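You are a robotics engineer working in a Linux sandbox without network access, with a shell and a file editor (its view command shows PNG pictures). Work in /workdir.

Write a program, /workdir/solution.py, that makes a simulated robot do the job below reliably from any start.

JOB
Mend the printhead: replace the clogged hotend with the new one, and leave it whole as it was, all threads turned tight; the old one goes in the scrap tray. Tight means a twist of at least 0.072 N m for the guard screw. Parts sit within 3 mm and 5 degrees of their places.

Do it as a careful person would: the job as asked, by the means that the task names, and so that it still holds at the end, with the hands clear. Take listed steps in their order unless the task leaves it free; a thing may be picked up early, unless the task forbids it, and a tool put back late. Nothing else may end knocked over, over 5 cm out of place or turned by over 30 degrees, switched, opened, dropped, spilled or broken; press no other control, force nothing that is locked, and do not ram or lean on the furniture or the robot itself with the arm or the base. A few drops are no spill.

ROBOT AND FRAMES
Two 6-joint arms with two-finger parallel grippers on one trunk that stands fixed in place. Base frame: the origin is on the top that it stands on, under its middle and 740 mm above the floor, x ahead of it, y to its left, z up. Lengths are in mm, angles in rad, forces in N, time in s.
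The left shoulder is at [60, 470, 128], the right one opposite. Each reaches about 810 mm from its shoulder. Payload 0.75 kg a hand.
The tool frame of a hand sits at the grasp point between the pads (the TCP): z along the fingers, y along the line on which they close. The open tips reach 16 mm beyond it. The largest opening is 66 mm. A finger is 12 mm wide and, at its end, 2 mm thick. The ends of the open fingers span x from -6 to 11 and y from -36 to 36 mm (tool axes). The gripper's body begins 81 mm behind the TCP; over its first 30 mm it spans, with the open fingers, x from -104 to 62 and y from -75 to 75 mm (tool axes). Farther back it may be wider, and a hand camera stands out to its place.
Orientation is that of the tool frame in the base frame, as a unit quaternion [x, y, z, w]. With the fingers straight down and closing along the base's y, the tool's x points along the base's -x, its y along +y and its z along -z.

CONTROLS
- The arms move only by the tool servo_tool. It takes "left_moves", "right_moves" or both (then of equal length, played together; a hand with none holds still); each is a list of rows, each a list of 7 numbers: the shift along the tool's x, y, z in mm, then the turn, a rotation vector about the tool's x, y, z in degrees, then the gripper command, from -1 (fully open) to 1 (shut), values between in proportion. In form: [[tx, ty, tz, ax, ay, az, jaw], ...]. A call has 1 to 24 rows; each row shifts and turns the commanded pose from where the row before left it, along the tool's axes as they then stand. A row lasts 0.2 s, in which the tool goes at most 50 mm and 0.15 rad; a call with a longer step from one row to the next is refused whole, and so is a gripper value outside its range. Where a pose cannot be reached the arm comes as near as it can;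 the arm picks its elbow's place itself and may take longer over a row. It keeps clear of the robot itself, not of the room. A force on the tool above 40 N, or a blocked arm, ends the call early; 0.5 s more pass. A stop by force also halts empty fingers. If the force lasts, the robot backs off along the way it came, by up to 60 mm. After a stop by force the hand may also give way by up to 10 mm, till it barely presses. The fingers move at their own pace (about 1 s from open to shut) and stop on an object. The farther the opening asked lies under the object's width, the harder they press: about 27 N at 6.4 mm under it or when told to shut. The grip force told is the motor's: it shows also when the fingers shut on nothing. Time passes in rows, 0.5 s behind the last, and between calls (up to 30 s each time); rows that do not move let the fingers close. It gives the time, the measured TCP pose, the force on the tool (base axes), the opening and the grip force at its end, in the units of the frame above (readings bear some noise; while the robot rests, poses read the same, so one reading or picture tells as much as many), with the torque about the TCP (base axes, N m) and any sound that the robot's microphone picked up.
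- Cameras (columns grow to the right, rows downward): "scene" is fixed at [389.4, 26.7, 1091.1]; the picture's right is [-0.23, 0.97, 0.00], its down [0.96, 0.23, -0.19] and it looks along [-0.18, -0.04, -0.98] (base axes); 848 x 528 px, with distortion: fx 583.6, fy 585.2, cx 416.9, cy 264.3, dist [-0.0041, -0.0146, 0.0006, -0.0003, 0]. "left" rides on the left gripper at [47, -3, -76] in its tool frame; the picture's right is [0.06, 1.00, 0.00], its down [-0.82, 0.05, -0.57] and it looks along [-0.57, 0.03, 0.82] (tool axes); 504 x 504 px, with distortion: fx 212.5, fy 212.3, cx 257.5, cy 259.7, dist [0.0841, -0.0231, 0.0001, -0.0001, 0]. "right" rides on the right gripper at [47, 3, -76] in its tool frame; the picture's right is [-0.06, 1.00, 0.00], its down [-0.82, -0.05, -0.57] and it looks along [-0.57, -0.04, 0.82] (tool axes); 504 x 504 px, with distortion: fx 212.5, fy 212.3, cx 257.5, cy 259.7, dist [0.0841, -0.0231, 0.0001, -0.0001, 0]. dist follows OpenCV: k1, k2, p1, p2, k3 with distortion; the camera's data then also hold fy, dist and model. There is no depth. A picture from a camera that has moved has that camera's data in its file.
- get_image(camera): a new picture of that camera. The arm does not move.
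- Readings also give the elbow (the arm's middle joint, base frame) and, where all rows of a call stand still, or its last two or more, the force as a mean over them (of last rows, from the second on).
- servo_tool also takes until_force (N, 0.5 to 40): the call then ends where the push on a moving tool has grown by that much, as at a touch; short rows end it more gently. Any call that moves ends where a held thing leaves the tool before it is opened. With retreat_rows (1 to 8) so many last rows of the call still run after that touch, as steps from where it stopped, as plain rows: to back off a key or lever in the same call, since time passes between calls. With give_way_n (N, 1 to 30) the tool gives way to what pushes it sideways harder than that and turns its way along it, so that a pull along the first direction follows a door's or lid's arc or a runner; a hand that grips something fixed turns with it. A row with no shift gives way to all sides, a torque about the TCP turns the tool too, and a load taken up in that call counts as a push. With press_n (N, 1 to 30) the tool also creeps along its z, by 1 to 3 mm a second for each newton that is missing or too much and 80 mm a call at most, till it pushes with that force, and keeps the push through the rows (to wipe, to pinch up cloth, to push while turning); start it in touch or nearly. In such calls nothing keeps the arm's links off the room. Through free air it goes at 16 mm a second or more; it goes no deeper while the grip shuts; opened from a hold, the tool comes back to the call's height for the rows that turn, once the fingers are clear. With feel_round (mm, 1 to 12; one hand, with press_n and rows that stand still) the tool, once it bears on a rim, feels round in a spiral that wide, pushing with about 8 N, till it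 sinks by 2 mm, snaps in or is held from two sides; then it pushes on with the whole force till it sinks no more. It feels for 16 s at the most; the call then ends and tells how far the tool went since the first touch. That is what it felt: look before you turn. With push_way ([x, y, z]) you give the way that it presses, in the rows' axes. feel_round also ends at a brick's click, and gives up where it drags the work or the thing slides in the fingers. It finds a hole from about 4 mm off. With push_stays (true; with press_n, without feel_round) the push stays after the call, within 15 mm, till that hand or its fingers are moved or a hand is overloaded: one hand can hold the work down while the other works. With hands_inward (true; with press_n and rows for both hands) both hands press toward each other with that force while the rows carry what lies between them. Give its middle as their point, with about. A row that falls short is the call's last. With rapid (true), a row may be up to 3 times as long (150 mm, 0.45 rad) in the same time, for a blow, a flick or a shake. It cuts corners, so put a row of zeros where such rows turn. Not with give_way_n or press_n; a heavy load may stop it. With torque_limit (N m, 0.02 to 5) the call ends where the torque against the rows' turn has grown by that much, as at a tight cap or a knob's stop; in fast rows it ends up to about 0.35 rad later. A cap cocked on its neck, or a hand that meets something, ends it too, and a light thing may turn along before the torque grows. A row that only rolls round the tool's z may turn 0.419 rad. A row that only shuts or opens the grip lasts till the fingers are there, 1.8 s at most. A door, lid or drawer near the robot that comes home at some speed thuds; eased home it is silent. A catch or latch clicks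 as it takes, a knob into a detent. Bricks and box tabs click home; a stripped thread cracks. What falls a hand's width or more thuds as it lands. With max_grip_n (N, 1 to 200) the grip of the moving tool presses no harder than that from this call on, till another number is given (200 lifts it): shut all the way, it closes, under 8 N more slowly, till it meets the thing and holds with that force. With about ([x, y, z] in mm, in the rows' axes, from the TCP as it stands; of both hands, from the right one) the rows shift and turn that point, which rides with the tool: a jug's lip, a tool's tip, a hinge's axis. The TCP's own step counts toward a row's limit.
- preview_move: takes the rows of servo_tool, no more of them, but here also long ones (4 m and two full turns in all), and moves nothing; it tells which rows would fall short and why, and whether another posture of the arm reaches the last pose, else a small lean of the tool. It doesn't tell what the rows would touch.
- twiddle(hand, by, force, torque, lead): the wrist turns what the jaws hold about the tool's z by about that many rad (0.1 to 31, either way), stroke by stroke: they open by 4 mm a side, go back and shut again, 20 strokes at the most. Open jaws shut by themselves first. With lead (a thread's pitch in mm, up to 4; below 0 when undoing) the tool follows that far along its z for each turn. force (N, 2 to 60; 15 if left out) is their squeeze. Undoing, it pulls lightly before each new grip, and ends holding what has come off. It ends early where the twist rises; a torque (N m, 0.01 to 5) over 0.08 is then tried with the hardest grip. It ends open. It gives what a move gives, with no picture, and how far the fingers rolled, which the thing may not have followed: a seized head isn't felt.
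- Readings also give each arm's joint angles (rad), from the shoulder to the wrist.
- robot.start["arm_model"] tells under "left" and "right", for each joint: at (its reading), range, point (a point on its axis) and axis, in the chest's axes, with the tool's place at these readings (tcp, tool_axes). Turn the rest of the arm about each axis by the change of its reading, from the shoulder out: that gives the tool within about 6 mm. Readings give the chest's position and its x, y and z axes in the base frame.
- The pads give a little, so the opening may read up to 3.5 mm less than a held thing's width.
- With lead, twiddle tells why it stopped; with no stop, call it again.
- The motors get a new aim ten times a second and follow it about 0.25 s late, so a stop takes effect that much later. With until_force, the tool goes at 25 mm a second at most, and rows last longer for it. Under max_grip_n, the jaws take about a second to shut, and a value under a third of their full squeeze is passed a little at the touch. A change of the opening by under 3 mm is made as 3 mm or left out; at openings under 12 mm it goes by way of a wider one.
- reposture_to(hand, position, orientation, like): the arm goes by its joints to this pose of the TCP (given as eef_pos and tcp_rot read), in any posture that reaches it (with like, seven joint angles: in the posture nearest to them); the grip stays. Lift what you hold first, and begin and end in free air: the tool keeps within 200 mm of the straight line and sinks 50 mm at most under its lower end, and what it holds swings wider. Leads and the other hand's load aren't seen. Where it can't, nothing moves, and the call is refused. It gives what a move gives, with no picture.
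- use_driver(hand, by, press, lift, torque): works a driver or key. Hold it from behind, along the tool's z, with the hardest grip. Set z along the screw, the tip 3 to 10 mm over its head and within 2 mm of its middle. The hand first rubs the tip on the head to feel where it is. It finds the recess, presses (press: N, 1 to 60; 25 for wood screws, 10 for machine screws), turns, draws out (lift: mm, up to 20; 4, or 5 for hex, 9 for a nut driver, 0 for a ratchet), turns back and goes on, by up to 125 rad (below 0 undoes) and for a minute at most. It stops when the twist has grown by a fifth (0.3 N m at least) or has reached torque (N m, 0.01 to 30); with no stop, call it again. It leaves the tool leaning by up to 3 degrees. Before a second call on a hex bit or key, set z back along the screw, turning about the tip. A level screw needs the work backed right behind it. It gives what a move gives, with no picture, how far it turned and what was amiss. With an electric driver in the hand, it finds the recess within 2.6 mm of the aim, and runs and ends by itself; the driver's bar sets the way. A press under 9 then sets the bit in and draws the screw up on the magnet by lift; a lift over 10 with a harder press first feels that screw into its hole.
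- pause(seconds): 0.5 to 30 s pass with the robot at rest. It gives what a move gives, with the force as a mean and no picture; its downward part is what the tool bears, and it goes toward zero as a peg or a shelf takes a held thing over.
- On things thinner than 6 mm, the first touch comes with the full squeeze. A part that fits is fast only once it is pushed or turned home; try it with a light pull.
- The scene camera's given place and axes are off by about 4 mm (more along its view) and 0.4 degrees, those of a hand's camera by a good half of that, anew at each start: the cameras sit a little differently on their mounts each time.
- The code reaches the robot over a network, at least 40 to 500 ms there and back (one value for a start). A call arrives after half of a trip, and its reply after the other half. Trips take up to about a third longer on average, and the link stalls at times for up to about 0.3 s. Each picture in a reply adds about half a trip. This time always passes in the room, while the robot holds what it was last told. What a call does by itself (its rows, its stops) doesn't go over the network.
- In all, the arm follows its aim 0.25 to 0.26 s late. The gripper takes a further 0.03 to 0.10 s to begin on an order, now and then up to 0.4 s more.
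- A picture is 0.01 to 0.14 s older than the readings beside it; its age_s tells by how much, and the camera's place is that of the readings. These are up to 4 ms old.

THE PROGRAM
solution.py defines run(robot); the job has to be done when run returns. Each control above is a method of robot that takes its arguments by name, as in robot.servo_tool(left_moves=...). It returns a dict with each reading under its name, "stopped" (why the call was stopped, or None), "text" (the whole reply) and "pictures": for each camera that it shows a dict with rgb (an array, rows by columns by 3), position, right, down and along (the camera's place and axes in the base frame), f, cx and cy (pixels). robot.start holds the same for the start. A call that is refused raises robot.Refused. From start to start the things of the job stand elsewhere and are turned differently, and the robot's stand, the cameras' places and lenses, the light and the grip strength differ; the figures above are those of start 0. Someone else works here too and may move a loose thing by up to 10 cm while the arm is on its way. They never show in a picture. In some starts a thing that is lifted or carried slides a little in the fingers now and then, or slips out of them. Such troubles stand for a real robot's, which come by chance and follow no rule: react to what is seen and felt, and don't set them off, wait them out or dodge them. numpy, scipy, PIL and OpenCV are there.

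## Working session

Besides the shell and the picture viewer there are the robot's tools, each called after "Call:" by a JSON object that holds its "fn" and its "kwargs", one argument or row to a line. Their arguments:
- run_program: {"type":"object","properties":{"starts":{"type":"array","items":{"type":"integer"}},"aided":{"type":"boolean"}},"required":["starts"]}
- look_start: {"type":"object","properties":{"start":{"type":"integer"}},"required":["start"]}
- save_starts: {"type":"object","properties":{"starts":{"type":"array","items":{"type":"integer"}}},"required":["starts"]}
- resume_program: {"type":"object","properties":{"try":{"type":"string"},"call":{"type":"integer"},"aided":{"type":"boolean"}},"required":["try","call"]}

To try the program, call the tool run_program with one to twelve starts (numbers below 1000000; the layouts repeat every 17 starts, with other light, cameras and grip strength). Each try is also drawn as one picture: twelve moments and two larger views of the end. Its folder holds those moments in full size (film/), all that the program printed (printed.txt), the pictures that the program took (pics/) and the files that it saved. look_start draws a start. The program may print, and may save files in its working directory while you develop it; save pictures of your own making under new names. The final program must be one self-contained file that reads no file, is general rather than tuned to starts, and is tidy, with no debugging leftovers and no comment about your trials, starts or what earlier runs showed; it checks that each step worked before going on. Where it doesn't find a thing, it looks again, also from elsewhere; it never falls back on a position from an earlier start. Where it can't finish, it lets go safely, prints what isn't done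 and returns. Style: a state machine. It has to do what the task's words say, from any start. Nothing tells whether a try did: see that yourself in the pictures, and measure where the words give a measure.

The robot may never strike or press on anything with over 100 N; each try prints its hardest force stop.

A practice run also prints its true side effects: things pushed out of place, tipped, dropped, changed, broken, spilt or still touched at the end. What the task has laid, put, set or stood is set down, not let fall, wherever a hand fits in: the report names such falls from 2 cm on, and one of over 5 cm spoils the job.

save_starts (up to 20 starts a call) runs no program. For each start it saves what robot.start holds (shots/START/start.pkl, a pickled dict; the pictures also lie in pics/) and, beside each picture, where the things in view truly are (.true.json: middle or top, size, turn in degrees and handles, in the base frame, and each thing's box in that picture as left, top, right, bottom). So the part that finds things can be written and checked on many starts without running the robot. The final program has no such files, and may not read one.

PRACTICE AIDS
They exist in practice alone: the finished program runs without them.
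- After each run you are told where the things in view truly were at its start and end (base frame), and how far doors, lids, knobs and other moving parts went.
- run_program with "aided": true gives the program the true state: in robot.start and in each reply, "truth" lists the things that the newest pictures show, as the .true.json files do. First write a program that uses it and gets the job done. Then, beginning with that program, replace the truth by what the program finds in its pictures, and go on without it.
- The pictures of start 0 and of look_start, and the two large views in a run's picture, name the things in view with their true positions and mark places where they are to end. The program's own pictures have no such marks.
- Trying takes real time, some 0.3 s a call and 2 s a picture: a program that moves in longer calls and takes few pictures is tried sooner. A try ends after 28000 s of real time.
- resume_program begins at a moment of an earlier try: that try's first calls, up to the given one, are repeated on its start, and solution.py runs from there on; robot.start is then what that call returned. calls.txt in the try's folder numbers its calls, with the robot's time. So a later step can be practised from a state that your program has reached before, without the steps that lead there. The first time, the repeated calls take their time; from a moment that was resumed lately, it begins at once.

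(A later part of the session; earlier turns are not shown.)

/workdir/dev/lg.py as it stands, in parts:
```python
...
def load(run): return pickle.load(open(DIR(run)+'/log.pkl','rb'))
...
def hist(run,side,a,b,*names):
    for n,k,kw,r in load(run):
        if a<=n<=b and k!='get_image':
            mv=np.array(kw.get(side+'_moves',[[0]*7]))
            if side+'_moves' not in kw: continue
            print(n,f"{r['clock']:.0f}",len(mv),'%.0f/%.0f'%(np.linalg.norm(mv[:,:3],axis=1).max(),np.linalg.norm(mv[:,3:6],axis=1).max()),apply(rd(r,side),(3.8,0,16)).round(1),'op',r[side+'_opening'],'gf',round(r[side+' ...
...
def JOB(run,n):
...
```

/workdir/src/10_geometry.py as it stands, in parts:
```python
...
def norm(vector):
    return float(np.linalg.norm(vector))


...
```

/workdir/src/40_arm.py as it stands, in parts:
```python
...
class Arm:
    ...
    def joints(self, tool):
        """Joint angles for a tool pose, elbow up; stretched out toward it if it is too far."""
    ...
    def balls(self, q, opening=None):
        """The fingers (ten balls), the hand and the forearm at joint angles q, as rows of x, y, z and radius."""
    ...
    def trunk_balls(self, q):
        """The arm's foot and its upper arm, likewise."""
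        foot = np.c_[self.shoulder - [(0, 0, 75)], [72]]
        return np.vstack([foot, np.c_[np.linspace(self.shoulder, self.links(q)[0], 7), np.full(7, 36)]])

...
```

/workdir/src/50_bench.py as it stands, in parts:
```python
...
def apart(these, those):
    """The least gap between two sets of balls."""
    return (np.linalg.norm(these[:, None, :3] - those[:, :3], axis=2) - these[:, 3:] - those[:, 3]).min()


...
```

```bash
cd /workdir; cat src/20_vision.py; cat dev/harness.py dev/lg.py dev/tr.sh dev/st.sh dev/mk.sh dev/ed.py
```

```text
# --------------------------------------------------------------------------- pictures and outlines
# A colour is a weighting of log(r, g, b) that is higher on a thing than around it, so that
# neither the light's strength nor its cast matters.

TEAL = (-1.0, 0.5, 0.5)
YELLOW = (0.7, 0.3, -1.0)
GREEN = (-0.6, 1.0, -0.4)
RED = (1.0, -0.7, -0.3)
BLUE = (-0.7, -0.3, 1.0)
PURE_BLUE = (-0.2, -0.8, 1.0)
ORANGE = (1.0, -0.4, -0.6)
PALE = (-0.7, 0.0, 1.0)
WHITE = (-0.2, 0.3, 0.9)
STEEL = (-0.7, -0.3, 1.0)
DARK = (-0.33, -0.33, -0.33)
BRIGHT = (0.33, 0.33, 0.33)
ANY = (0.0, 0.0, 0.0)


def sample(image, pixels):
    """The image's values at sub-pixel places."""
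    shape = pixels.shape[:-1]
    grid = pixels.reshape(shape[0], -1, 2).astype(np.float32)
    values = cv2.remap(image, grid[..., 0], grid[..., 1], cv2.INTER_LINEAR, borderMode=cv2.BORDER_REPLICATE)
    return values.reshape(shape + image.shape[2:])


class Picture:
    """A picture with its lens, the camera's pose as best known, and the part that fingers hide."""

    def __init__(self, data):
        self.rgb = np.asarray(data["rgb"], np.float32)[..., :3]
        self.log = np.log(cv2.GaussianBlur(self.rgb, (0, 0), 0.8) + 8)
        axes = np.column_stack([data["right"], data["down"], data["along"]])
        self.camera = pose(data["position"], Rotation.from_matrix(axes).as_matrix())
        self.focal = np.array([data["f"], data.get("fy", data["f"])], float)
        self.centre = np.array([data["cx"], data["cy"]], float)
        self.dist = np.array(data.get("dist", np.zeros(5)), float)
        self.clear = np.zeros(self.rgb.shape[:2], np.float32)
        self.clear[3:-3, 3:-3] = 1

    def project(self, points):
        """Pixels of points given in the camera's frame."""
        plane = points[..., :2] / np.maximum(points[..., 2:], 1e-3)
        x, y = plane[..., 0], plane[..., 1]
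        r2 = np.minimum(x * x + y * y, 3.2)
        k1, k2, p1, p2, k3 = self.dist
        gain = 1 + r2 * (k1 + r2 * (k2 + r2 * k3))
        bent = [x * gain + 2 * p1 * x * y + p2 * (r2 + 2 * x * x), y * gain + p1 * (r2 + 2 * y * y) + 2 * p2 * x * y]
        return np.clip(np.stack(bent, -1) * self.focal + self.centre, -5000, 5000)

    def pixels(self, points):
        """Pixels of points given in the base frame."""
        return self.project(apply(inverse(self.camera), points))

    def rays(self, pixels):
        """Unit rays, in the base frame, through pixels."""
        lens = np.array([[self.focal[0], 0, self.centre[0]], [0, self.focal[1], self.centre[1]], [0, 0, 1]])
        plane = cv2.undistortPoints(np.asarray(pixels, float).reshape(-1, 1, 2), lens, self.dist).reshape(-1, 2)
        return unit(np.c_[plane, np.ones(len(plane))]) @ self.camera[:3, :3].T

    def on_level(self, pixels, height):
        """Where the rays through pixels meet a level plane."""
        rays = self.rays(pixels)
        return self.camera[:3, 3] + rays * ((height - self.camera[2, 3]) / np.minimum(rays[:, 2:], -0.02))

    def shows(self, points):
        """Which points of the base frame lie in the picture, clear of the fingers."""
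        return sample(self.clear, self.pixels(points)) > 0.99


def grid(*axes):
    return np.stack(np.meshgrid(*axes, indexing="ij"), -1).reshape(-1, len(axes))


def rectangle(x0, x1, y0, y1, step=5.0, margin=3.0):
    """Points round a rectangle, with their outward directions."""
    xs = np.linspace(x0 + margin, x1 - margin, max(2, int((x1 - x0 - 2 * margin) / step) + 1))
    ys = np.linspace(y0 + margin, y1 - margin, max(2, int((y1 - y0 - 2 * margin) / step) + 1))
    return np.array([(x1, y, 1, 0) for y in ys] + [(x0, y, -1, 0) for y in ys]
                    + [(x, y1, 0, 1) for x in xs] + [(x, y0, 0, -1) for x in xs], float)


def circle(x, y, radius, count=12):
    angles = (np.arange(count) + 0.5) * 2 * np.pi / count
    out = np.c_[np.cos(angles), np.sin(angles)]
    return np.c_[out * radius + (x, y), out]


def hole(ring):
    return ring * (1, 1, -1, -1)


def edges(points, outward, along, colour):
    """Rows of edge samples: point, direction off the thing, direction along the edge, colour."""
    return np.hstack([np.broadcast_to(part, np.shape(points)) for part in (points, outward, along, colour)])


def outline(ring, low, high, eye, colour):
    """The outline of an upright prism as seen from eye; a foot or top given as None is left out."""
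    facing = ((eye[:2] - ring[:, :2]) * ring[:, 2:]).sum(1) > 0
    height = np.where(facing, np.nan if low is None else low, np.nan if high is None else high)
    ring, height = ring[~np.isnan(height)], height[~np.isnan(height)]
    outward = np.c_[ring[:, 2:], np.zeros(len(ring))]
    return edges(np.c_[ring[:, :2], height], outward, np.cross(outward, Z), colour)


def silhouette(box, radius, eye, colour, step=4.0):
    """The outline, as seen from eye, of a box (x0, x1, y0, y1, z0, z1) whose edges are rounded."""
    core = np.reshape(box, (3, 2)) + (radius, -radius)
    rows = [np.zeros((0, 12))]
    for run, first, second in ((0, 1, 2), (1, 2, 0), (2, 0, 1)):
        low, high = core[run]
        count = int((high - low) / step)
        for a, b in ((0, 0), (0, 1), (1, 0), (1, 1)):
            out_a, out_b = np.eye(3)[first] * (2 * a - 1), np.eye(3)[second] * (2 * b - 1)
            points = np.zeros((count, 3))
            points[:, run] = low + (np.arange(count) + 0.5) * (high - low) / max(count, 1)
            points[:, first], points[:, second] = core[first, a], core[second, b]
            normal = unit(np.cross(np.eye(3)[run], points - eye))
            normal *= np.where(normal @ (out_a + out_b) < 0, -1, 1)[:, None]
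            on_rim = (normal @ out_a > -0.03) & (normal @ out_b > -0.03)
            rows.append(edges(points + radius * normal, normal, np.eye(3)[run], colour)[on_rim])
    return np.vstack(rows)


def cylinder(start, end, radius, eye, colour, step=3.0):
    """The two long sides of a rod's outline, as seen from eye."""
    way = np.subtract(end, start)
    points = np.linspace(start, end, max(2, int(norm(way) / step) + 1))
    side = unit(np.cross(way, points - eye))
    return np.vstack([edges(points + sign * radius * side, sign * side, unit(way), colour) for sign in (1, -1)])


class Shape:
    """A thing's look and bulk.

    edges(eye) gives its edge samples and boxes (x0, x1, y0, y1, z0, z1) its bulk. A search starts where
    its mark, a point, has the tint, and goes in steps of grain. skin lists (point, colour, least): there
    the thing has at least so much more of that colour than the table.
    """

    def __init__(self, edges_from, boxes=(), mark=(0, 0, 0), tint=BRIGHT, grain=4.0, skin=()):
        self.edges, self.skin = edges_from, skin
        self.boxes = np.array(boxes, float).reshape(-1, 3, 2)
        self.mark, self.tint, self.grain = np.array(mark, float), tint, grain
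        self.points = np.vstack([np.zeros((0, 3))] + [grid(*(np.linspace(a, b, int((b - a) / 19) + 2) for a, b in box))
                                                      for box in self.boxes])

    def hides(self, points, eye):
        if not len(self.boxes):
            return np.zeros(len(points), bool)
        way = unit(eye - points)
        way[np.abs(way) < 1e-6] = 1e-6
        cuts = (self.boxes[:, None] - points[None, :, :, None]) / way[None, :, :, None]
        enter, leave = cuts.min(3).max(2), cuts.max(3).min(2)
        return ((enter < leave) & (leave > 5.5) & (enter < np.linalg.norm(eye - points, axis=1))).any(0)

    def own_edges(self, eye):
        rows = np.vstack([np.zeros((0, 12))] + self.edges(eye))
        return rows[~self.hides(rows[:, :3], eye)]

    def distance(self, points):
        """How far points lie from the bulk; below 0 inside it."""
        beyond = np.maximum(self.boxes[:, None, :, 0] - points, points - self.boxes[:, None, :, 1])
        return (np.linalg.norm(np.maximum(beyond, 0), axis=2) + np.minimum(beyond.max(2), 0)).min(0)


def visible_edges(picture, placed, blockers=()):
    """For (shape, pose in the camera's frame) pairs: the edge samples of each that the picture can show."""
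    everything = [*placed, *blockers]
    eyes = [inverse(frame)[:3, 3] for _, frame in everything]
    found = []
    for index, (shape, frame) in enumerate(placed):
        rows = shape.own_edges(eyes[index])
        if len(rows):
            points = apply(frame, rows[:, :3])
            shown = (sample(picture.clear, picture.project(points)) > 0.99) & (points[:, 2] > 10)
            for other, (other_shape, other_frame) in enumerate(everything):
                if other != index:
                    shown &= ~other_shape.hides(apply(inverse(other_frame), points), eyes[other])
            rows = rows[shown]
        found.append(rows)
    return found


def find_steps(picture, frame, rows, reach):
    """Looks across each edge sample for its step of colour: gives places, normals and the steps' heights."""
    spot = picture.project(apply(frame, rows[:, :3]))
    along = unit(picture.project(apply(frame, rows[:, :3] + 0.1 * rows[:, 6:9])) - spot)
    outward = picture.project(apply(frame, rows[:, :3] + 0.1 * rows[:, 3:6])) - spot
    normal = along[:, ::-1] * (-1, 1)
    normal *= np.where((normal * outward).sum(1, keepdims=True) < 0, -1, 1)
    offsets = np.arange(-reach - 2, reach + 2.01, 0.5)
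    across = spot[:, None] + normal[:, None] * offsets[:, None]
    profile = sum(sample(picture.rgb, across + along[:, None] * k) for k in (-1, 0, 1)) / 3
    change = np.log((profile[:, 1:-7] + 8) / (profile[:, 7:-1] + 8))
    steps = np.where(rows[:, 9:].any(1, keepdims=True), (change * rows[:, None, 9:]).sum(2), np.abs(change).mean(2))
    every = np.arange(len(rows))
    best = (np.minimum(steps, 0.35) + 0.2 * steps - 0.06 * (offsets[4:-4] / reach) ** 2).argmax(1)
    height = steps[every, best]
    best += 4
    blend = (profile * unit(profile[every, best - 3] - profile[every, best + 3])[:, None]).sum(2)
    slope = blend[:, :-2] - blend[:, 2:]
    near = np.clip(best[:, None] - 1 + np.arange(-2, 3), 1, slope.shape[1] - 2)
    peak = near[every, slope[every[:, None], near].argmax(1)]
    before, at, after = (slope[every, peak + k] for k in (-1, 0, 1))
    offset = offsets[peak + 1] + 0.5 * np.clip(0.5 * (before - after) / np.minimum(before - 2 * at + after, -1e-3), -1, 1)
    return spot + normal * offset[:, None], normal, height


class Fit:
    """Fits the unknowns of a scene to a picture's edges.

    scene(x) lists (shape, pose in the camera's frame); x is expected within sigma of zero.
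    Afterwards shown and hits count, for each shape, the edge samples that are in view and that match;
    firm counts the faint ones among these for less.
    """

    def __init__(self, picture, scene, sigma, reaches=(5, 3, 2, 1.5), start=None, blockers=()):
        self.sigma, self.blockers = np.asarray(sigma, float), blockers
        self.x = np.zeros(len(sigma)) if start is None else np.array(start, float)
        for reach in reaches:
            self.refine(picture, scene, reach)
        self.share = self.hits / np.maximum(self.shown, 1)
        self.spread = np.sqrt(np.diag(self.covariance))

    def refine(self, picture, scene, reach):
        placed = scene(self.x)
        groups = visible_edges(picture, placed, self.blockers)
        self.shown = np.array([len(rows) for rows in groups])
        self.hits = self.firm = np.zeros(len(groups))
        self.covariance = np.diag(self.sigma ** 2)
        matches, heights = [], []
        for index, rows in enumerate(groups):
            if len(rows):
                spot, normal, height = find_steps(picture, placed[index][1], rows, reach)
                found = height > 0.12
                if found.any():
                    matches.append((index, rows[found, :3], spot[found], normal[found]))
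                    heights.append(height[found])
        if not matches:
            return

        def misses(x):
            frames = scene(x)
            return np.concatenate([((picture.project(apply(frames[index][1], points)) - spot) * normal).sum(1)
                                   for index, points, spot, normal in matches])

        miss = misses(self.x)
        nudges = np.diag(self.sigma * 1e-3)
        slopes = np.column_stack([misses(self.x + nudge) - miss for nudge in nudges]) * 1e3
        change, left = np.zeros(len(self.x)), miss
        for scale in np.geomspace(reach, max(0.35, reach / 6), 8):
            weight = 1 / (1 + (left / scale) ** 2) ** 2 / 0.6 ** 2
            information = slopes.T @ (slopes * weight[:, None]) + np.eye(len(self.x))
            change = -np.linalg.solve(information, slopes.T @ (weight * miss) + self.x / self.sigma)
            left = miss + slopes @ change
        self.x = self.x + change * self.sigma
        self.covariance = np.linalg.inv(information) * np.outer(self.sigma, self.sigma)
        owner = np.concatenate([np.full(len(points), index) for index, points, _, _ in matches])
        close = np.abs(left) < 0.8
        self.hits = np.bincount(owner[close], minlength=len(groups))
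        self.firm = np.bincount(owner[close], np.minimum(np.concatenate(heights)[close] / 0.45, 1), len(groups))


def contrast(picture, shape, frames, width):
    """How well the shape's colours stand out at each of some like poses (given in the camera's frame)."""
    frames = np.asarray(frames)
    rows = shape.own_edges(inverse(frames[0])[:3, 3])
    rows = rows[::1 + len(rows) // 120]
    turns, places = frames[:, :3, :3].transpose(0, 2, 1), frames[:, None, :3, 3]
    inner = picture.project((rows[:, :3] - width * rows[:, 3:6]) @ turns + places)
    outer = picture.project((rows[:, :3] + width * rows[:, 3:6]) @ turns + places)
    step = ((sample(picture.log, inner) - sample(picture.log, outer)) * rows[:, 9:]).sum(2)
    return (np.clip(step, -0.15, 0.4) * sample(picture.clear, inner) * sample(picture.clear, outer)).mean(1)


def scatter(picture, shape, frame_at, width):
    """Of the poses frame_at(x), x being six unknowns of about 1, the one where the shape stands out best."""
    dice, best = np.random.default_rng(0), np.zeros(6)
    for spread in (1.3, 0.5, 0.17):
        tries = best + spread * np.vstack([np.zeros(6), dice.normal(size=(1200, 6))])
        scores = contrast(picture, shape, [frame_at(x) for x in tries], np.clip(width * spread, 1.3, 1.3 * shape.grain))
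        best = tries[(scores - 0.0015 * (tries ** 2).sum(1)).argmax()]
    return best


def search(picture, shape, height=0.0, middle=(150, 0), span=(400, 480), blockers=()):
    """Looks for a thing that stands level within span of middle, and not behind the blockers (shape, pose).

    Gives (how sure, pose) pairs, the surest first.
    """
    xs, ys = (np.arange(-half, half, shape.grain) + at for at, half in zip(middle, span))
    cells = grid(xs, ys, [shape.mark[2] + height]).reshape(len(xs), len(ys), 3)
    to_camera = inverse(picture.camera)
    shown = picture.shows(cells) & (apply(to_camera, cells)[..., 2] > 30)
    if not shown.any():
        return []
< truncated lines 302-313 >
        """For each pose, how well the skin's colours are where they belong, from 0 to 1."""
        if not shape.skin:
            return np.ones(len(frames))
        points, wanted, least = map(np.array, zip(*shape.skin))
        points = points @ frames[:, :3, :3].transpose(0, 2, 1) + frames[:, None, :3, 3]
        more = ((sample(picture.log, picture.pixels(points)) - ground) * wanted).sum(2)
        return (np.clip(more / least, 0, 1) * picture.shows(points)).mean(1) ** 2

    guesses = []
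    for patch in np.argsort(-np.bincount(patches.ravel(), np.maximum(tint, 0).ravel() ** 2)[1:])[:14] + 1:
        places = cells[patches == patch] * (1, 1, 0)
        places = places[np.argsort(-tint[patches == patch])[:700]]
        width = max(0.8 * shape.grain, 1.5 * norm(places.mean(0) - picture.camera[:3, 3]) / picture.focal[0])
        for yaw in np.linspace(0, 2 * np.pi, 4 * int(1.2 * radius / shape.grain + 1), endpoint=False):
            frames = np.tile(flat(0, 0, yaw, height) @ shift(*-shape.mark[:2]), (len(places), 1, 1))
            frames[:, :3, 3] += places
            scores = contrast(picture, shape, to_camera @ frames, width) * skin_match(frames)
            guesses.append((scores.max(), frames[scores.argmax()]))
    found = []
    for _, frame in sorted(guesses, key=lambda guess: -guess[0])[:8]:
        def at(x):
            return frame @ about(shape.mark, from_twist(x))

        reach = max(3.0, 1.3 * shape.grain * picture.focal[0] / norm(frame[:3, 3] - picture.camera[:3, 3]))
        sigma = [shape.grain, shape.grain, 1.5, 0.02, 0.02, shape.grain / radius]
        fit = Fit(picture, lambda x: [(shape, to_camera @ at(x))], sigma, np.geomspace(reach, 1.5, 4))
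        whole = len(shape.own_edges(apply(inverse(frame), picture.camera[:3, 3])))
        found.append((fit.firm[0] / max(fit.shown[0], 0.6 * whole, 1) * skin_match(at(fit.x)[None])[0], at(fit.x)))
    return sorted(found, key=lambda pair: -pair[0])


# ---- development harness
import pickle as _pk, glob as _glob, time as _time, traceback as _tb
np.set_printoptions(suppress=True, linewidth=220, precision=2)
_K = np.array([1, 1, 1, 1 / DEG, 1 / DEG, 1 / DEG])
from builtins import print
_LOG = open('trace.txt', 'w')
def T(*a): print(*a, file=_LOG, flush=True)
class Tap:
    def __init__(s, r): s._r = r; s.start = r.start; s.Refused = r.Refused; s.log = []; s.n = 0; s.truth = {}; s.clock = 0
    def __getattr__(s, k):
        f = getattr(s._r, k)
        def g(**kw):
            r = f(**kw); s.n += 1; s.clock = r.get('clock', s.clock)
            if 'truth' in r: s.truth = r['truth']
            if r.get('heard') or r.get('stopped'): T(f'[{s.n}] !!', r.get('heard'), r.get('stopped'))
            s.log.append((s.n, k, kw, {a: b for a, b in r.items() if a not in ('pictures', 'text')})); return r
        return g
_TRUE = {'fan guard': ('fan guard', (-26, 0, 53.5)), 'fan duct': ('fan duct', (-26, 0, 29)), 'neck clamp': ('neck clamp', (-7, 0, 34.5)), 'new hotend': ('new hotend', (-32, 0, 23)),
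         'clogged hotend': ('clogged hotend', (-32, 0, 23)), 'carriage': ('printhead carriage', (0, 0, 30)), 'electric driver': ('electric cross screwdriver shaft', (0, 0, 0)),
         'tool block': ('tool block', (0, 42.5, 35)), 'scrap tray': ('scrap tray', (0, 0, 13)), 'small fan': ('small fan', (-29, 0, 49))}
def tru(job, th):
    n, p = _TRUE.get(th.name, (None, None))
    for t in job.robot.truth or []:
        if t['name'] == n and ('pivot' if 'shaft' in n else 'centre') in t:
            c = np.array(t['pivot' if 'shaft' in n else 'centre'], float)
            return f' est{apply(th.pose, p).round(1)} true{c} y{(yaw_of(th.pose)/DEG-90+180)%360-180:.1f}/{t.get("yaw")} t{tilt_of(th.pose)/DEG:.1f}/{t.get("tilt", t.get("axis"))}'
    return ''
def scr(job): return [(t['centre'], t['yaw'], t['tilt']) for t in job.robot.truth or [] if t['name'] == 'guard screw']
def dump(job):
    ref = lambda o: None if o is None else ('arm', o.side) if isinstance(o, Arm) else ('thing', o.name)
    return dict(n=job.robot.n, near=job.near.side, arms=[{k: v for k, v in a.__dict__.items() if k not in ('robot', 'reply', 'other')} for a in job.arms],
                things={t.name: dict(on=ref(t.on), place=t.place, doubt=t.doubt, state=getattr(t, 'state', None)) for t in job.bench.all},
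                job={k: v for k, v in job.__dict__.items() if k in ('bar', 'bar_as_found', 'driver_home')}, room=job.room and job.room.map, scene=job.bench.scene_change)
def undump(job, d, reply):
    job.robot.n = d['n']; arms = {a.side: a for a in job.arms}; th = {t.name: t for t in job.bench.all}
    for a, v in zip(job.arms, d['arms']):
        a.__dict__.update(v); a.trim = np.zeros(3); a.robot = job.robot
        if reply:
            a.note(reply); assert norm(a.read[:3, 3] - v['read'][:3, 3]) < 5, 'replay differs from the checkpoint'
    job.near = arms[d['near']]; job.far = [a for a in job.arms if a is not job.near][0]
    for n, v in d['things'].items():
        t = th[n]; t.place, t.doubt = v['place'], v['doubt']; t.on = v['on'] and (arms if v['on'][0] == 'arm' else th)[v['on'][1]]
        if v['state']: t.state = v['state']
    job.__dict__.update(d['job']); job.room = Room.__new__(Room); job.room.map = d['room']; job.bench.scene_change = d['scene']
def ck(job, name):
    T(f'=== {name} call {job.robot.n} t={job.robot.clock:.0f}'); _pk.dump(dump(job), open(f'ck_{job.robot.n}.pkl', 'wb'))
def instrument(job, stop=None):
    global print
    if getattr(print, '__name__', '') != 'both':
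        plain = print
        def both(*a, file=None, **k):
            plain(*a, file=file, **k)
            if file is None: plain(f'[{job.robot.n}] ##', *a, file=_LOG, flush=True)
        print = both
    b = job.bench; obs = b.observe
    def observe(arm, *subjects, picture=None, **kw):
        picture = picture or arm.picture(); before = arm.pose; d0 = dump(job); n0 = len(arm.sightings); s0 = arm.slack
        sh = obs(arm, *subjects, picture=picture, **kw); n = job.robot.n
        _pk.dump(dict(rgb=picture.rgb.astype('uint8'), clear=picture.clear > 0, focal=picture.focal, centre=picture.centre, dist=picture.dist, cam=arm.pose @ arm.mount, cam0=picture.camera,
                      tool=arm.pose, read=arm.read, truth=job.robot.truth, side=arm.side, before=d0, subjects=[s.name for s in subjects], kw=kw,
                      placed={t.name: t.pose for t in b.things}, drawn=[t.name for t in sh]), open(f'o_{n}.pkl', 'wb'))
        T(f'[{n}] obs {arm.side[0]}', (twist_of(inverse(before) @ arm.pose) * _K).round(1) if arm.slack is not s0 else '-', ' '.join(f'{t.name.split()[-1][:5]}:{v:.2f}' for t, v in sh.items()), *[tru(job, s) for s in subjects], *[('H', apply(inverse(job.carriage.pose), s.pose[:3, 3] if s is job.driver else s.middle).round(1)) for s in subjects if norm(s.middle - job.nest.middle) < 250], *([scr(job)] if any(isinstance(s, Screw) for s in subjects) else []))
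        return sh
    b.observe = observe; sp = b.spot
    def spot(thing, *a, **kw):
        r = sp(thing, *a, **kw); T(f'[{job.robot.n}] spot', thing.name, r and (thing.pose[:2, 3].round(), round(yaw_of(thing.pose) / DEG)), tru(job, thing) if r else ''); return r
    b.spot = spot
    for name in [k for k in vars(Job) if not k.startswith('_') and callable(vars(Job)[k]) and k not in ('run', 'over', 'raised', 'attempt', 'on_guides', 'in_tray', 'grasp_for', 'check_hold', 'read_bar')]:
        def wrapd(f=getattr(job, name), name=name):
            def g(*a, **kw):
                if f.__func__.__code__.co_argcount == 1 and name not in ('map_room', 'look_round', 'draw_bit', 'inspect_screws', 'seat_carriage', 'place_in_tray'): ck(job, name)
                elif name != 'carriage_lifted': T(f'[{job.robot.n}] t={job.robot.clock:.0f} >', name, *[getattr(x, 'name', getattr(x, 'side', '')) for x in a])
                if name == stop: raise SystemExit
                r = f(*a, **kw)
                if name in ('set_bit', 'run_driver', 'draw_bit', 'draw_off', 'lower'): T('   ->', name, r, *([scr(job)] if a and a[0] is job.guard or name == 'draw_bit' else []), *(['bit %.1f' % job.bit_height] if 'bit' in name or 'driver' in name else []))
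                if name == 'carriage_lifted' and r: T(f'[{job.robot.n}]   -> lifted', (twist_of(job.carriage.place) * _K).round(1), tru(job, job.carriage))
                if name == 'inspect_screws': T('   ->', [(round(s.height, 1), s.state) for s in job.screws], scr(job))
                return r
            return g
        setattr(job, name, wrapd())
def begin(robot, resume=None, stop=None):
    robot = Tap(robot)
    if resume:
        run_, call = resume; folder = sorted(_glob.glob(f'/workdir/runs/{run_}*'))[0]; d = _pk.load(open(f'{folder}/ck_{call}.pkl', 'rb'))
        reply = robot.start if 'left_eef_pos' in robot.start else robot._r.pause(seconds=0.5)
        robot.start = _pk.load(open(f'{folder}/start.pkl' if _glob.glob(f'{folder}/start.pkl') else f'/workdir/shots/{folder.split("start")[-1]}/start.pkl', 'rb')); _pk.dump(robot.start, open('start.pkl', 'wb')); job = Job(robot); undump(job, d, reply)
        if reply is not robot._r.start: robot.n += 1
    else: job = Job(robot); _pk.dump(robot.start, open('start.pkl', 'wb'))
    instrument(job, stop); return job
def harness(robot, body, resume=None, stop=None):
    job = begin(robot, resume, stop)
    try: body(job)
    except SystemExit: print('stopped')
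    except BaseException: _tb.print_exc(limit=-3); T(_tb.format_exc())
    finally: ck(job, 'end'); _pk.dump(job.robot.log, open('log.pkl', 'wb')); print('t', job.robot.clock, 'calls', job.robot.n)
import pickle,sys,glob
sys.path.insert(0,'/workdir/dev')
from sn import *
def DIR(run): return sorted(glob.glob(f'/workdir/runs/{run}*'))[0]
def load(run): return pickle.load(open(DIR(run)+'/log.pkl','rb'))
def rd(r,s): return pose(r[s+'_eef_pos'],Rotation.from_quat(r[s+'_tcp_rot']).as_matrix())
def show(run,a,b,side,point=(0,0,0),names=()):
    for n,k,kw,r in load(run):
        if a<=n<=b and k!='get_image' and side+'_eef_pos' in r:
            mv=kw.get(side+'_moves'); q=np.delete(r[side+'_joint angles'],2)
            t=[(x.get('pivot') or x.get('centre')) for x in r.get('truth',[]) if any(m in x['name'] for m in names)]
            print(n,f"{r['clock']:.1f}",len(mv) if mv else '-',apply(rd(r,side),point).round(1),(q*1000).round().astype(int),np.round(r[side+'_contact_force']),r[side+'_opening'],r.get('heard') or '',*t)
def O(run,n):
    f=DIR(run)+f'/o_{n}.pkl'; p=snapload(f); p.d=pickle.load(open(f,'rb')); return p
SH={'printhead':NEST,'carriage':CARRIAGE,'fan guard':GUARD,'fan duct':DUCT,'neck clamp':CLAMP,'clogged hotend':OLD_HOTEND,'new hotend':NEW_HOTEND,'small fan':FAN,'left guard screw':SCREW,'right guard screw':SCREW,'electric driver':DRIVER,'tool block':BLOCK,'scrap tray':TRAY,'leaflet':LEAFLET}
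def ov(run,n,box=None,s=2,gamma=.7):
    p=O(run,n); return over(p,[(SH[k],p.d['placed'][k]) for k in p.d['drawn']],box,s,gamma)
def CK(run,n): return pickle.load(open(DIR(run)+f'/ck_{n}.pkl','rb'))
class _R:
    start=pickle.load(open('/workdir/shots/2/start.pkl','rb'))
def cmds(run,ckn,a,b,side,point=(0,0,0),ckrun=None):
    d=CK(ckrun or run,ckn); arm=Arm(_R,side); arm.__dict__.update(d['arms'][side=='right']); c=arm.command; ql=arm.joints(arm.read)
    for n,k,kw,r in load(run):
        if n<=ckn: continue
        mv=kw.get(side+'_moves')
        if mv:
            for m in mv: c=c@pose(m[:3],np.array(m[3:6])*DEG)
            R=rd(r,side)
            if a<=n<=b:
                q=np.delete(r[side+'_joint angles'],2); qc=arm.joints(c)
                print(n,len(mv),'tip',apply(R,point).round(1),'q',(q*1000).round().astype(int),'c-q',((qc-q)*1000).round().astype(int),'dq',((q-ql)*1000).round().astype(int),np.round(r[side+'_contact_force']))
            ql=np.delete(r[side+'_joint angles'],2)
            if r.get('stopped'): c=R
def hist(run,side,a,b,*names):
    for n,k,kw,r in load(run):
        if a<=n<=b and k!='get_image':
            mv=np.array(kw.get(side+'_moves',[[0]*7]))
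            if side+'_moves' not in kw: continue
            print(n,f"{r['clock']:.0f}",len(mv),'%.0f/%.0f'%(np.linalg.norm(mv[:,:3],axis=1).max(),np.linalg.norm(mv[:,3:6],axis=1).max()),apply(rd(r,side),(3.8,0,16)).round(1),'op',r[side+'_opening'],'gf',round(r[side+'_gripper_force']),np.round(r[side+'_contact_force']).astype(int),r.get('heard') or '',(r['stopped'] or '')[:18],*[(*map(int,t['centre']),int(t['yaw']),t['tilt']) for t in r.get('truth',[]) if 'centre' in t and any(m in t['name'] for m in names)])
def gh(run,side,a,b,*names):
    for n,k,kw,r in load(run):
        if a<=n<=b and side+'_moves' in kw:
            T=r.get('truth',[]); c=[t['centre'] for t in T if t['name']=='printhead carriage']; c=np.array(c[0])*(1,1,0) if c else 0
            print(n,f"{r['clock']:.0f}",len(kw[side+'_moves']),'F' if 'feel_round' in kw else '',apply(rd(r,side),(3.8,0,16)).round(1),r[side+'_opening'],np.round(r[side+'_contact_force']).astype(int),r.get('heard') or '',(r['stopped'] or '')[28:48],*[' '.join(map(str,(*(t['centre']-c).astype(int),'y%d'%t['yaw'],'t%d|'%t['tilt']))) for t in T if 'centre' in t and 'tilt' in t and any(m in t['name'] for m in names)], r['text'][r['text'].find('felt'):][:0] if 'text' in r else '')
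def JOB(run,n):
    folder=DIR(run)
    class R:
        start=pickle.load(open(folder+'/start.pkl','rb')); Refused=KeyError
    job=Job(R); d=CK(run,n); arms={a.side:a for a in job.arms}; th={t.name:t for t in job.bench.all}
    for a,v in zip(job.arms,d['arms']): a.__dict__.update(v)
    job.near=arms[d['near']]; job.far=job.near.other
    for k,v in d['things'].items():
        t=th[k]; t.place,t.doubt=v['place'],v['doubt']; t.on=v['on'] and (arms if v['on'][0]=='arm' else th)[v['on'][1]]
    job.room=Room.__new__(Room); job.room.map=d['room']; return job
#!/bin/bash
# compact trace: tr.sh NNN[_startK] [from-pattern] [to-pattern]
sed -E 's/array//g; s/ +/ /g; s/\[ /[/g; s/ \]/]/g; s/:0\.([0-9][0-9])/\1/g; s/:1\.00/99/g; s/\.0([],])/\1/g; s/\. / /g; s/\.\]/]/g; s/np.float64//g; s/ screw0*\b//; s/\(.H., \(([^)]*)\)\)/H\1/g' $(ls -d /workdir/runs/$1* | head -1)/trace.txt | sed -n "/${2:-.}/,${3:+/}${3:-\$}${3:+/}p"
#!/bin/bash
# step summary
dev/tr.sh "$@" | grep -E '^===|->|##|!!' | cut -c1-170
#!/bin/bash
# usage: mk.sh 'python expression for run(robot)' [extra files]
cd /workdir; e="$1"; shift; cat src/*.py dev/harness.py "$@" > solution.py; printf "\n\ndef run(robot):\n    $e\n" >> solution.py; python3 -m py_compile solution.py; python3 -m pyflakes solution.py 2>/dev/null | head
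import glob
def sub(f,a,b,n=1):
    f=glob.glob(f'/workdir/src/{f}*.py')[0] if f.isdigit() else f
    s=open(f).read(); assert a in s,(f,a); assert n==0 or s.count(a)==n,(f,a,s.count(a)); open(f,'w').write(s.replace(a,b))
def between(f,a,b,new):
    f=glob.glob(f'/workdir/src/{f}*.py')[0] if f.isdigit() else f
    s=open(f).read(); i=s.index(a); j=s.index(b,i+1) if b else len(s); open(f,'w').write(s[:i]+new+s[j:])
```

```bash
cd /workdir; dev/tr.sh 067_start4 "=== guard_off" | cut -c1-200 | head -40
```

```text
=== guard_off call 189 t=279
[189] t=279 > map_room
[194] t=287 > take left fan guard
[196] obs l [0.7 1 -0 -0.1 -0 -0.1] print85 carri68 hoten00 clamp38 duct83 fan62 guard88
[198] obs l [0.2 -0.2 0.5 -0.1 -0.1 0] print84 carri58 hoten00 clamp12 duct75 fan62 guard88 est[51.6 167.1 53.4] true[63 170 54] y-88.8/-90.0 t0.5/0 H[-25.7, 0.2, 56.9]
[203] t=299 > draw_off fan guard
[207] obs l [0 -0.1 0 0 -0.1 0] print81 carri99 hoten00 clamp25 duct83 fan00 guard93 est[53.4 168.2 65] true[64 171 66] y-89.2/-90.0 t0.9/1 H[-23.8, 0.3, 68.6]
[209] obs l [-0 -0.1 -0 0 0 -0] print82 carri99 hoten00 clamp00 duct92 fan00 guard93 est[52.4 167.8 71.6] true[64 170 72] y-88.8/-90.0 t1.0/1 H[-24.8, 0.1, 75.1]
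 -> draw_off True [([82, 199, 73], 85, 1), ([82, 139, 72], -48, 1)]
[209] t=304 > park fan guard left
[209] t=304 > free_spot left fan guard 
[209] t=304 > lay left fan guard 
[211] obs l - guard96 est[45 314.9 47.8] true[57 318 48] y-44.5/-45.0 t0.4/0 H[-30.8, 147.2, 51.3]
[213] ## Trouble: something is in the way under the fan guard
=== recover call 213 t=311
[215] t=313 > back_off left
[215] t=313 > back_off right
[216] t=314 > look_round 
[220] spot tool block (([186., -164]), -1) est[187 -121.2 36.8] true[196 -120 35] y-91.4/-92.0 t0.2/0
[220] spot electric driver (([186., -158]), -10) est[185.7 -157.9 8.7] true[195 -163 6] y-99.8/None t0.9/[-0.01, 0.01, 1]
[220] spot scrap tray (([-7., -80]), 161) 
[220] spot new hotend (([77., 56]), 116) est[91.4 26.8 11] true[107 31 11] y26.3/20.0 t0.0/0
=== guard_off call 220 t=318
[220] t=318 > park fan guard left
[220] t=318 > free_spot left fan guard 
[220] t=318 > lay left fan guard 
[222] obs l - guard94 est[45.3 320.1 82.1] true[59 322 82] y-43.9/-44.0 t9.6/9 H[-30.6, 153 , 85.6]
[225] ## Trouble: something is in the way under the fan guard
=== recover call 225 t=332
[227] t=334 > back_off left
[227] t=334 > back_off right
[228] t=335 > look_round 
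[232] spot tool block (([151., -118]), -4) est[154.5 -76 35] true[196 -120 35] y-94.1/-92.0 t0.0/0
[232] spot electric driver (([186., -158]), -10) est[185.7 -157.9 8.7] true[195 -163 6] y-99.8/None t0.9/[-0.01, 0.01, 1]
[232] spot scrap tray (([-7., -79]), 161) 
[232] spot new hotend (([82., 55]), 111) est[93.4 25.5 11] true[107 31 11] y20.7/20.0 t0.0/0
=== guard_off call 232 t=339
[232] t=339 > park fan guard left
[232] t=339 > free_spot left fan guard 
[232] t=339 > lay left fan guard 
```

```bash
cd /workdir; ls runs/067_start4* | head -5; ls runs/067_start4*/ | grep -v '^o_\|^ck_' | head -20; ls runs/067_start4*/film | head -20
```

```text
calls.txt
ck_0.pkl
ck_10.pkl
ck_170.pkl
ck_189.pkl
calls.txt
film
film.png
log.pkl
pics
printed.txt
solution.py
start.pkl
trace.txt
00_0s.png
01_17s.png
02_60s.png
03_90s.png
04_107s.png
05_140s.png
06_200s.png
07_252s.png
08_302s.png
09_355s.png
10_427s.png
11_485s.png
```

```bash
cd /workdir; python3 -c "
import sys; sys.path.insert(0,'dev')
from lg import *
hist('067_start4','left',209,226,'fan guard')
j=JOB('067_start4',213); a=j.near
print(a.joints(a.read), a.limits.T)
"
```

```text
210 307 10 26/6 [ 47.5 303.2  45.7] op 50.9 gf 30 [ 1 -3  4]   (57, 318, 48, -45, 0)
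212 308 3 14/0 [ 46.9 303.7  33.6] op 50.9 gf 30 [-2 -5  6]   (56, 318, 36, -45, 1)
213 311 14 2/0 [ 46.6 304.1  32.5] op 50.9 gf 30 [-2 -4  4]   (56, 318, 35, -45, 1)
214 312 1 32/0 [ 47.6 304.3  57.4] op 51.1 gf 30 [ 0 -4 -7]   (57, 318, 60, -44, 16)
218 318 13 27/2 [142.6 202.9 330.1] op 50.9 gf 30 [-2  6 -8]   (149, 216, 333, -73, 15)
221 323 14 26/2 [ 48.1 308.8  81.1] op 51.1 gf 30 [ -3 -29  11]   (59, 322, 82, -44, 9)
223 324 6 14/3 [ 48.  309.   80.8] op 51.1 gf 30 [ -6 -27  10]   (59, 322, 82, -44, 9)
224 330 24 2/0 [ 47.7 309.1  80.3] op 51.1 gf 30 [ -7 -26  10]   (59, 322, 81, -44, 8)
225 332 9 2/0 [ 47.6 309.2  80.2] op 51.1 gf 30 [ -6 -26   9]   (59, 322, 81, -44, 8)
226 333 2 32/5 [ 49.8 298.3 111.4] op 51.1 gf 30 [ 2  0 -4]   (60, 312, 112, -43, 26)
[ 1.67 -0.51  2.69 -0.04  0.89  0.95] [[-3.05 -1.82  0.03 -3.05 -1.83 -3.05]
 [ 3.05  1.22  3.11  3.05  2.2   3.05]]
```

View /workdir/runs/067_start4/film/09_355s.png

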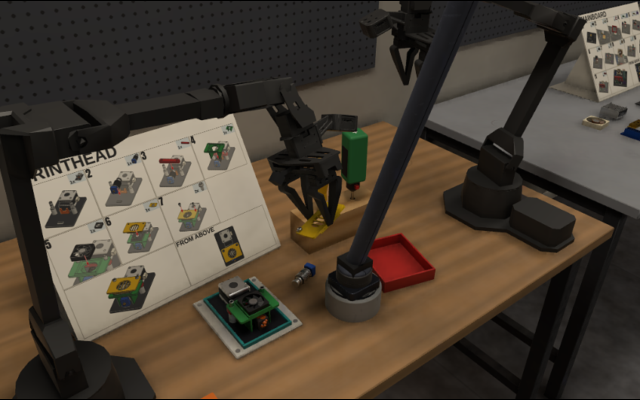

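```bash
cd /workdir; sed -n 210,216p runs/067_start4/calls.txt | cut -c1-300; python3 -c "
import sys; sys.path.insert(0,'dev')
from lg import *
for n,k,kw,r in load('067_start4'):
    if n in (212,213,221): print(n, {a:b for a,b in r.items() if a not in ('truth',) and not a.startswith('right')})
"; dev/tr.sh 067_start4 | grep '!!' | head -5 | cut -c1-250
```

```text
210 306.6 s servo_tool
211 306.7 s get_image
212 307.9 s servo_tool
213 311.4 s servo_tool
214 312.2 s servo_tool
215 313.0 s servo_tool
216 314.0 s servo_tool
212 {'stopped': None, 'clock': 307.9, 'left_eef_pos': [49.3, 302.3, 49.8], 'left_tcp_rot': [0.364, 0.931, -0.031, 0.024], 'left_contact_force': [-2.2, -5.0, 6.1], 'left_ft_torque': [0.24, 0.0, 0.1], 'left_opening': 50.9, 'left_gripper_force': 30.3, 'left_joint angles': [1.67, -0.508, 0.0, 2.681, -0.037, 0.895, 0.946], 'left_elbow': [68.9, 563.0, 419.2], 'left hand out of reach, approached as far as the arm can': "row 2 (row 2: the arm would meet the robot's body; short by 13.0 mm and 0.0 rad)", "left joints allow a turn about the tool's z of": [1.396, 0.0], 'chest position': [-0.0, 0.2, 128.0], 'chest axes': [[1.0, 0.0, 0.0], [0.0, 1.0, 0.0], [0.0, 0.0, 1.0]]}
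213 {'stopped': None, 'clock': 311.4, 'left_eef_pos': [49.1, 302.8, 48.7], 'left_tcp_rot': [0.361, 0.932, -0.032, 0.024], 'left_contact_force': [-1.8, -3.9, 3.6], 'left_ft_torque': [0.18, 0.12, 0.16], 'left_opening': 50.9, 'left_gripper_force': 29.9, 'left_joint angles': [1.67, -0.506, 0.0, 2.686, -0.037, 0.888, 0.951], 'left_elbow': [68.9, 563.0, 419.2], "left joints allow a turn about the tool's z of": [1.396, 0.0], 'chest position': [-0.0, 0.2, 128.0], 'chest axes': [[1.0, 0.0, 0.0], [0.0, 1.0, 0.0], [0.0, 0.0, 1.0]]}
221 {'stopped': None, 'clock': 323.4, 'left_eef_pos': [50.9, 309.1, 97.3], 'left_tcp_rot': [0.37, 0.925, -0.085, 0.034], 'left_contact_force': [-3.4, -28.6, 10.8], 'left_ft_torque': [0.36, 0.55, 0.58], 'left_opening': 51.1, 'left_gripper_force': 30.3, 'left_joint angles': [1.644, -0.745, 0.0, 2.639, -0.016, 1.066, 0.888], 'left_elbow': [72.1, 629.0, 389.0], 'left hand out of reach, approached as far as the arm can': "row 14 (row 14: the arm would meet the robot's body; short by 25.0 mm and 0.035 rad)", "left joints allow a turn about the tool's z of": [1.222, 0.0], 'chest position': [-0.0, 0.2, 128.0], 'chest axes': [[1.0, 0.0, 0.0], [0.0, 1.0, 0.0], [0.0, 0.0, 1.0]]}
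[255] !! thud None
[256] !! thud, thud None
[263] !! None stopped in row 19 (left hand): the force on the tool passed its limit at 40 N (the readings are from after the stop); the commanded pose is now the measured one
[276] !! None stopped in row 7 (left hand): the force on the tool passed its limit at 40 N (the readings are from after the stop); the commanded pose is now the measured one
[277] !! None stopped in row 3 (left hand): the force on the tool passed its limit at 40 N (the readings are from after the stop); the commanded pose is now the measured one
```

```bash
cd /workdir; dev/st.sh 067_start1/ 2>/dev/null | head -5; dev/tr.sh 067_start1/ "=== unscrew" "=== guard_off" | cut -c1-190 | grep -v spot | head -90
```

```text
sed: can't read /workdir/runs/067_start1/calls.txt/trace.txt: Not a directory
```

```bash
cd /workdir; python3 -c "
import sys,glob,pickle; sys.path.insert(0,'dev')
from lg import *
j=JOB('067_start4',213); a=j.near
for q in ([1.67, -0.508, 2.681, -0.037, 0.895, 0.946],[1.644, -0.745, 2.639, -0.016, 1.066, 0.888]):
    q=np.array(q); b=a.balls(q,51)[:-7]
    for z in (-100,-75,-40,-20,0):
        d=np.linalg.norm(b[:,:3]-a.shoulder-(0,0,z),axis=1)-b[:,3]; print(z,d.min().round(),d.argmin(),end=' | ')
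    print(apart(b,a.trunk_balls(q)))
for f in sorted(glob.glob('runs/0[4-7]*/log.pkl')):
    for n,k,kw,r in pickle.load(open(f,'rb')):
        for key in r:
            if 'out of reach' in key and '067_start4' not in f: print(f[5:-8],n,r[key][:110],r[key.split()[0]+'_eef_pos'])
" | head -30; sed -i 's#ls -d /workdir/runs/$1\* | head -1#ls -d /workdir/runs/$1 /workdir/runs/$1* 2>/dev/null | awk "length(\\$0)<m||!m{m=length(\\$0);s=\\$0}END{print s}"#' dev/tr.sh; dev/tr.sh 067_start1 "=== unscrew" "=== guard_off" | cut -c1-190 | grep -v 'spot\|obs' | head -70
```

```text
-100 132.0 2 | -75 125.0 3 | -40 110.0 4 | -20 103.0 4 | 0 99.0 4 | 52.97682302240267
-100 143.0 1 | -75 132.0 2 | -40 117.0 3 | -20 107.0 4 | 0 97.0 4 | 59.81674845232493
066_start4 2 row 18 (row 18: joint 5 at its end (1 is at the shoulder); short by 9.0 mm and 0.052 rad) [72.0, 487.6, 354.3]
066_start4 3 row 1 (row 1: joint 5 at its end (1 is at the shoulder); short by 8.0 mm and 0.035 rad) [73.6, 486.9, 354.3]
066_start4 10 row 5 (row 5: joint 1 at its end (1 is at the shoulder); short by 27.0 mm and 0.035 rad) [46.7, 400.1, 362.1]
066_start4 11 row 1 (row 1: the arm can't take that pose from this posture; short by 28.0 mm and 0.035 rad) [33.5, 403.7, 361.9]
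066_start4 13 row 1 (row 1: the arm can't take that pose from this posture; short by 23.0 mm and 0.07 rad) [32.2, 404.0, 361.1]
066_start4 14 row 1 (row 1: the arm can't take that pose from this posture; short by 23.0 mm and 0.035 rad) [30.5, 407.2, 359.9]
066_start4 16 row 4 (row 4: joint 5 at its end (1 is at the shoulder); short by 16.0 mm and 0.035 rad) [52.8, 492.2, 308.8]
066_start4 19 row 4 (row 4: joint 1 at its end (1 is at the shoulder); short by 14.0 mm and 0.122 rad) [5.9, 468.7, 298.6]
066_start4 21 row 2 (row 2: joint 1 at its end (1 is at the shoulder); short by 29.0 mm and 0.087 rad) [-9.4, 467.1, 317.4]
066_start4 29 row 11 (row 11: joint 5 at its end (1 is at the shoulder); short by 4.0 mm and 0.035 rad) [81.7, 613.4, 233.4]
066_start4 33 row 6 (row 6: joint 1 at its end (1 is at the shoulder); short by 26.0 mm and 0.105 rad) [57.1, 517.0, 181.5]
066_start4 35 row 18 (row 18: the arm would meet the robot's body; short by 11.0 mm and 0.052 rad) [103.4, 727.5, 411.1]
066_start4 42 row 1 (row 1: the arm would meet the robot's body; short by 12.0 mm and 0.017 rad) [103.9, 728.5, 405.0]
066_start4 51 row 2 (row 2: joint 6 at its end (1 is at the shoulder); short by 16.0 mm and 0.052 rad) [109.4, 763.3, 414.1]
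066_start4 60 row 1 (row 1: the arm would meet the robot's body; short by 30.0 mm and 0.052 rad) [107.1, 748.0, 410.9]
066_start4 61 row 1 (row 1: joint 6 at its end (1 is at the shoulder); short by 18.0 mm and 0.035 rad) [106.8, 747.8, 413.0]
066_start4 65 row 13 (row 13: joint 6 at its end (1 is at the shoulder); short by 10.0 mm and 0.017 rad) [198.4, 814.3, 627.6]
066_start4 66 row 1 (row 1: joint 6 at its end (1 is at the shoulder); short by 21.0 mm and 0.052 rad) [192.0, 815.8, 628.2]
066_start4 67 row 9 (row 9: the arm would meet the robot's body; short by 11.0 mm and 0.017 rad) [145.3, 652.9, 487.5]
066_start4 74 row 1 (row 1: the arm would meet the robot's body; short by 15.0 mm and 0.035 rad) [144.5, 644.4, 480.5]
066_start4 75 row 1 (row 1: joint 6 at its end (1 is at the shoulder); short by 8.0 mm and 0.035 rad) [152.6, 642.2, 495.7]
066_start4 84 row 1 (row 1: joint 6 at its end (1 is at the shoulder); short by 21.0 mm and 0.07 rad) [149.3, 646.0, 494.6]
066_start4 85 row 1 (row 1: joint 6 at its end (1 is at the shoulder); short by 20.0 mm and 0.07 rad) [143.3, 639.2, 487.8]
066_start4 89 row 1 (row 1: joint 6 at its end (1 is at the shoulder); short by 23.0 mm and 0.07 rad) [143.4, 637.5, 489.6]
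066_start4 90 row 1 (row 1: joint 6 at its end (1 is at the shoulder); short by 27.0 mm and 0.087 rad) [144.0, 639.7, 489.5]
=== unscrew call 33 t=53
[33] t=53 > work_screws 
=== take_driver call 33 t=53
[47] t=74 > set_bar 
[47] t=74 > turn_screw right guard 
[55] t=92 > set_bit right guard 
 -> set_bit False bit 1.5
[63] t=101 > draw_bit
 -> draw_bit None [([131, 150, 54], -90, 0), ([131, 90, 54], -90, 0)] bit 7.9
[72] t=114 > set_bit right guard 
 -> set_bit False bit 1.5
[81] t=125 > draw_bit
 -> draw_bit None [([131, 150, 54], -90, 0), ([131, 90, 54], -90, 0)] bit 7.9
[90] t=138 > set_bit right guard 
 -> set_bit False bit 1.0
[98] t=147 > draw_bit
 -> draw_bit None [([131, 150, 54], -90, 0), ([131, 90, 54], -90, 0)] bit 5.9
[107] t=159 > set_bit right guard 
 -> set_bit False bit 0.3
[114] t=167 > draw_bit
 -> draw_bit None [([131, 150, 54], -90, 0), ([131, 90, 54], -77, 0)] bit 5.8
[123] t=180 > set_bit right guard 
 -> set_bit False bit 2.0
[132] t=191 > draw_bit
 -> draw_bit None [([131, 150, 54], -90, 0), ([131, 90, 54], -77, 0)] bit 6.5
[136] ## Trouble: the right guard does not turn loose
=== recover call 136 t=194
[138] t=196 > back_off left
[139] t=197 > back_off right
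[139] t=197 > look_round 
=== unscrew call 143 t=203
[143] t=203 > work_screws 
=== take_driver call 143 t=203
[143] t=203 > set_bar 
[143] t=203 > turn_screw right guard 
[151] t=222 > set_bit right guard 
 -> set_bit True bit 0.1
[157] t=228 > run_driver 
 -> run_driver True bit 4.8
[165] t=235 > draw_bit
 -> draw_bit None [([131, 150, 54], -90, 0), ([131, 89, 58], -31, 0)] bit 8.1
[169] t=239 > turn_screw left guard 
[178] t=258 > set_bit left guard 
 -> set_bit True bit 2.0
[186] t=268 > run_driver 
 -> run_driver True bit 5.2
[194] t=274 > draw_bit
 -> draw_bit None [([131, 149, 58], 113, 0), ([131, 89, 58], -31, 0)] bit 13.4
[198] t=278 > set_bar 
=== stow_driver call 198 t=278
[215] t=302 > inspect_screws
 -> [((6.2), 'loose'), ((5.4), 'loose')] [([131, 149, 58], 113, 0), ([131, 89, 58], -31, 0)]
=== guard_off call 217 t=305
```

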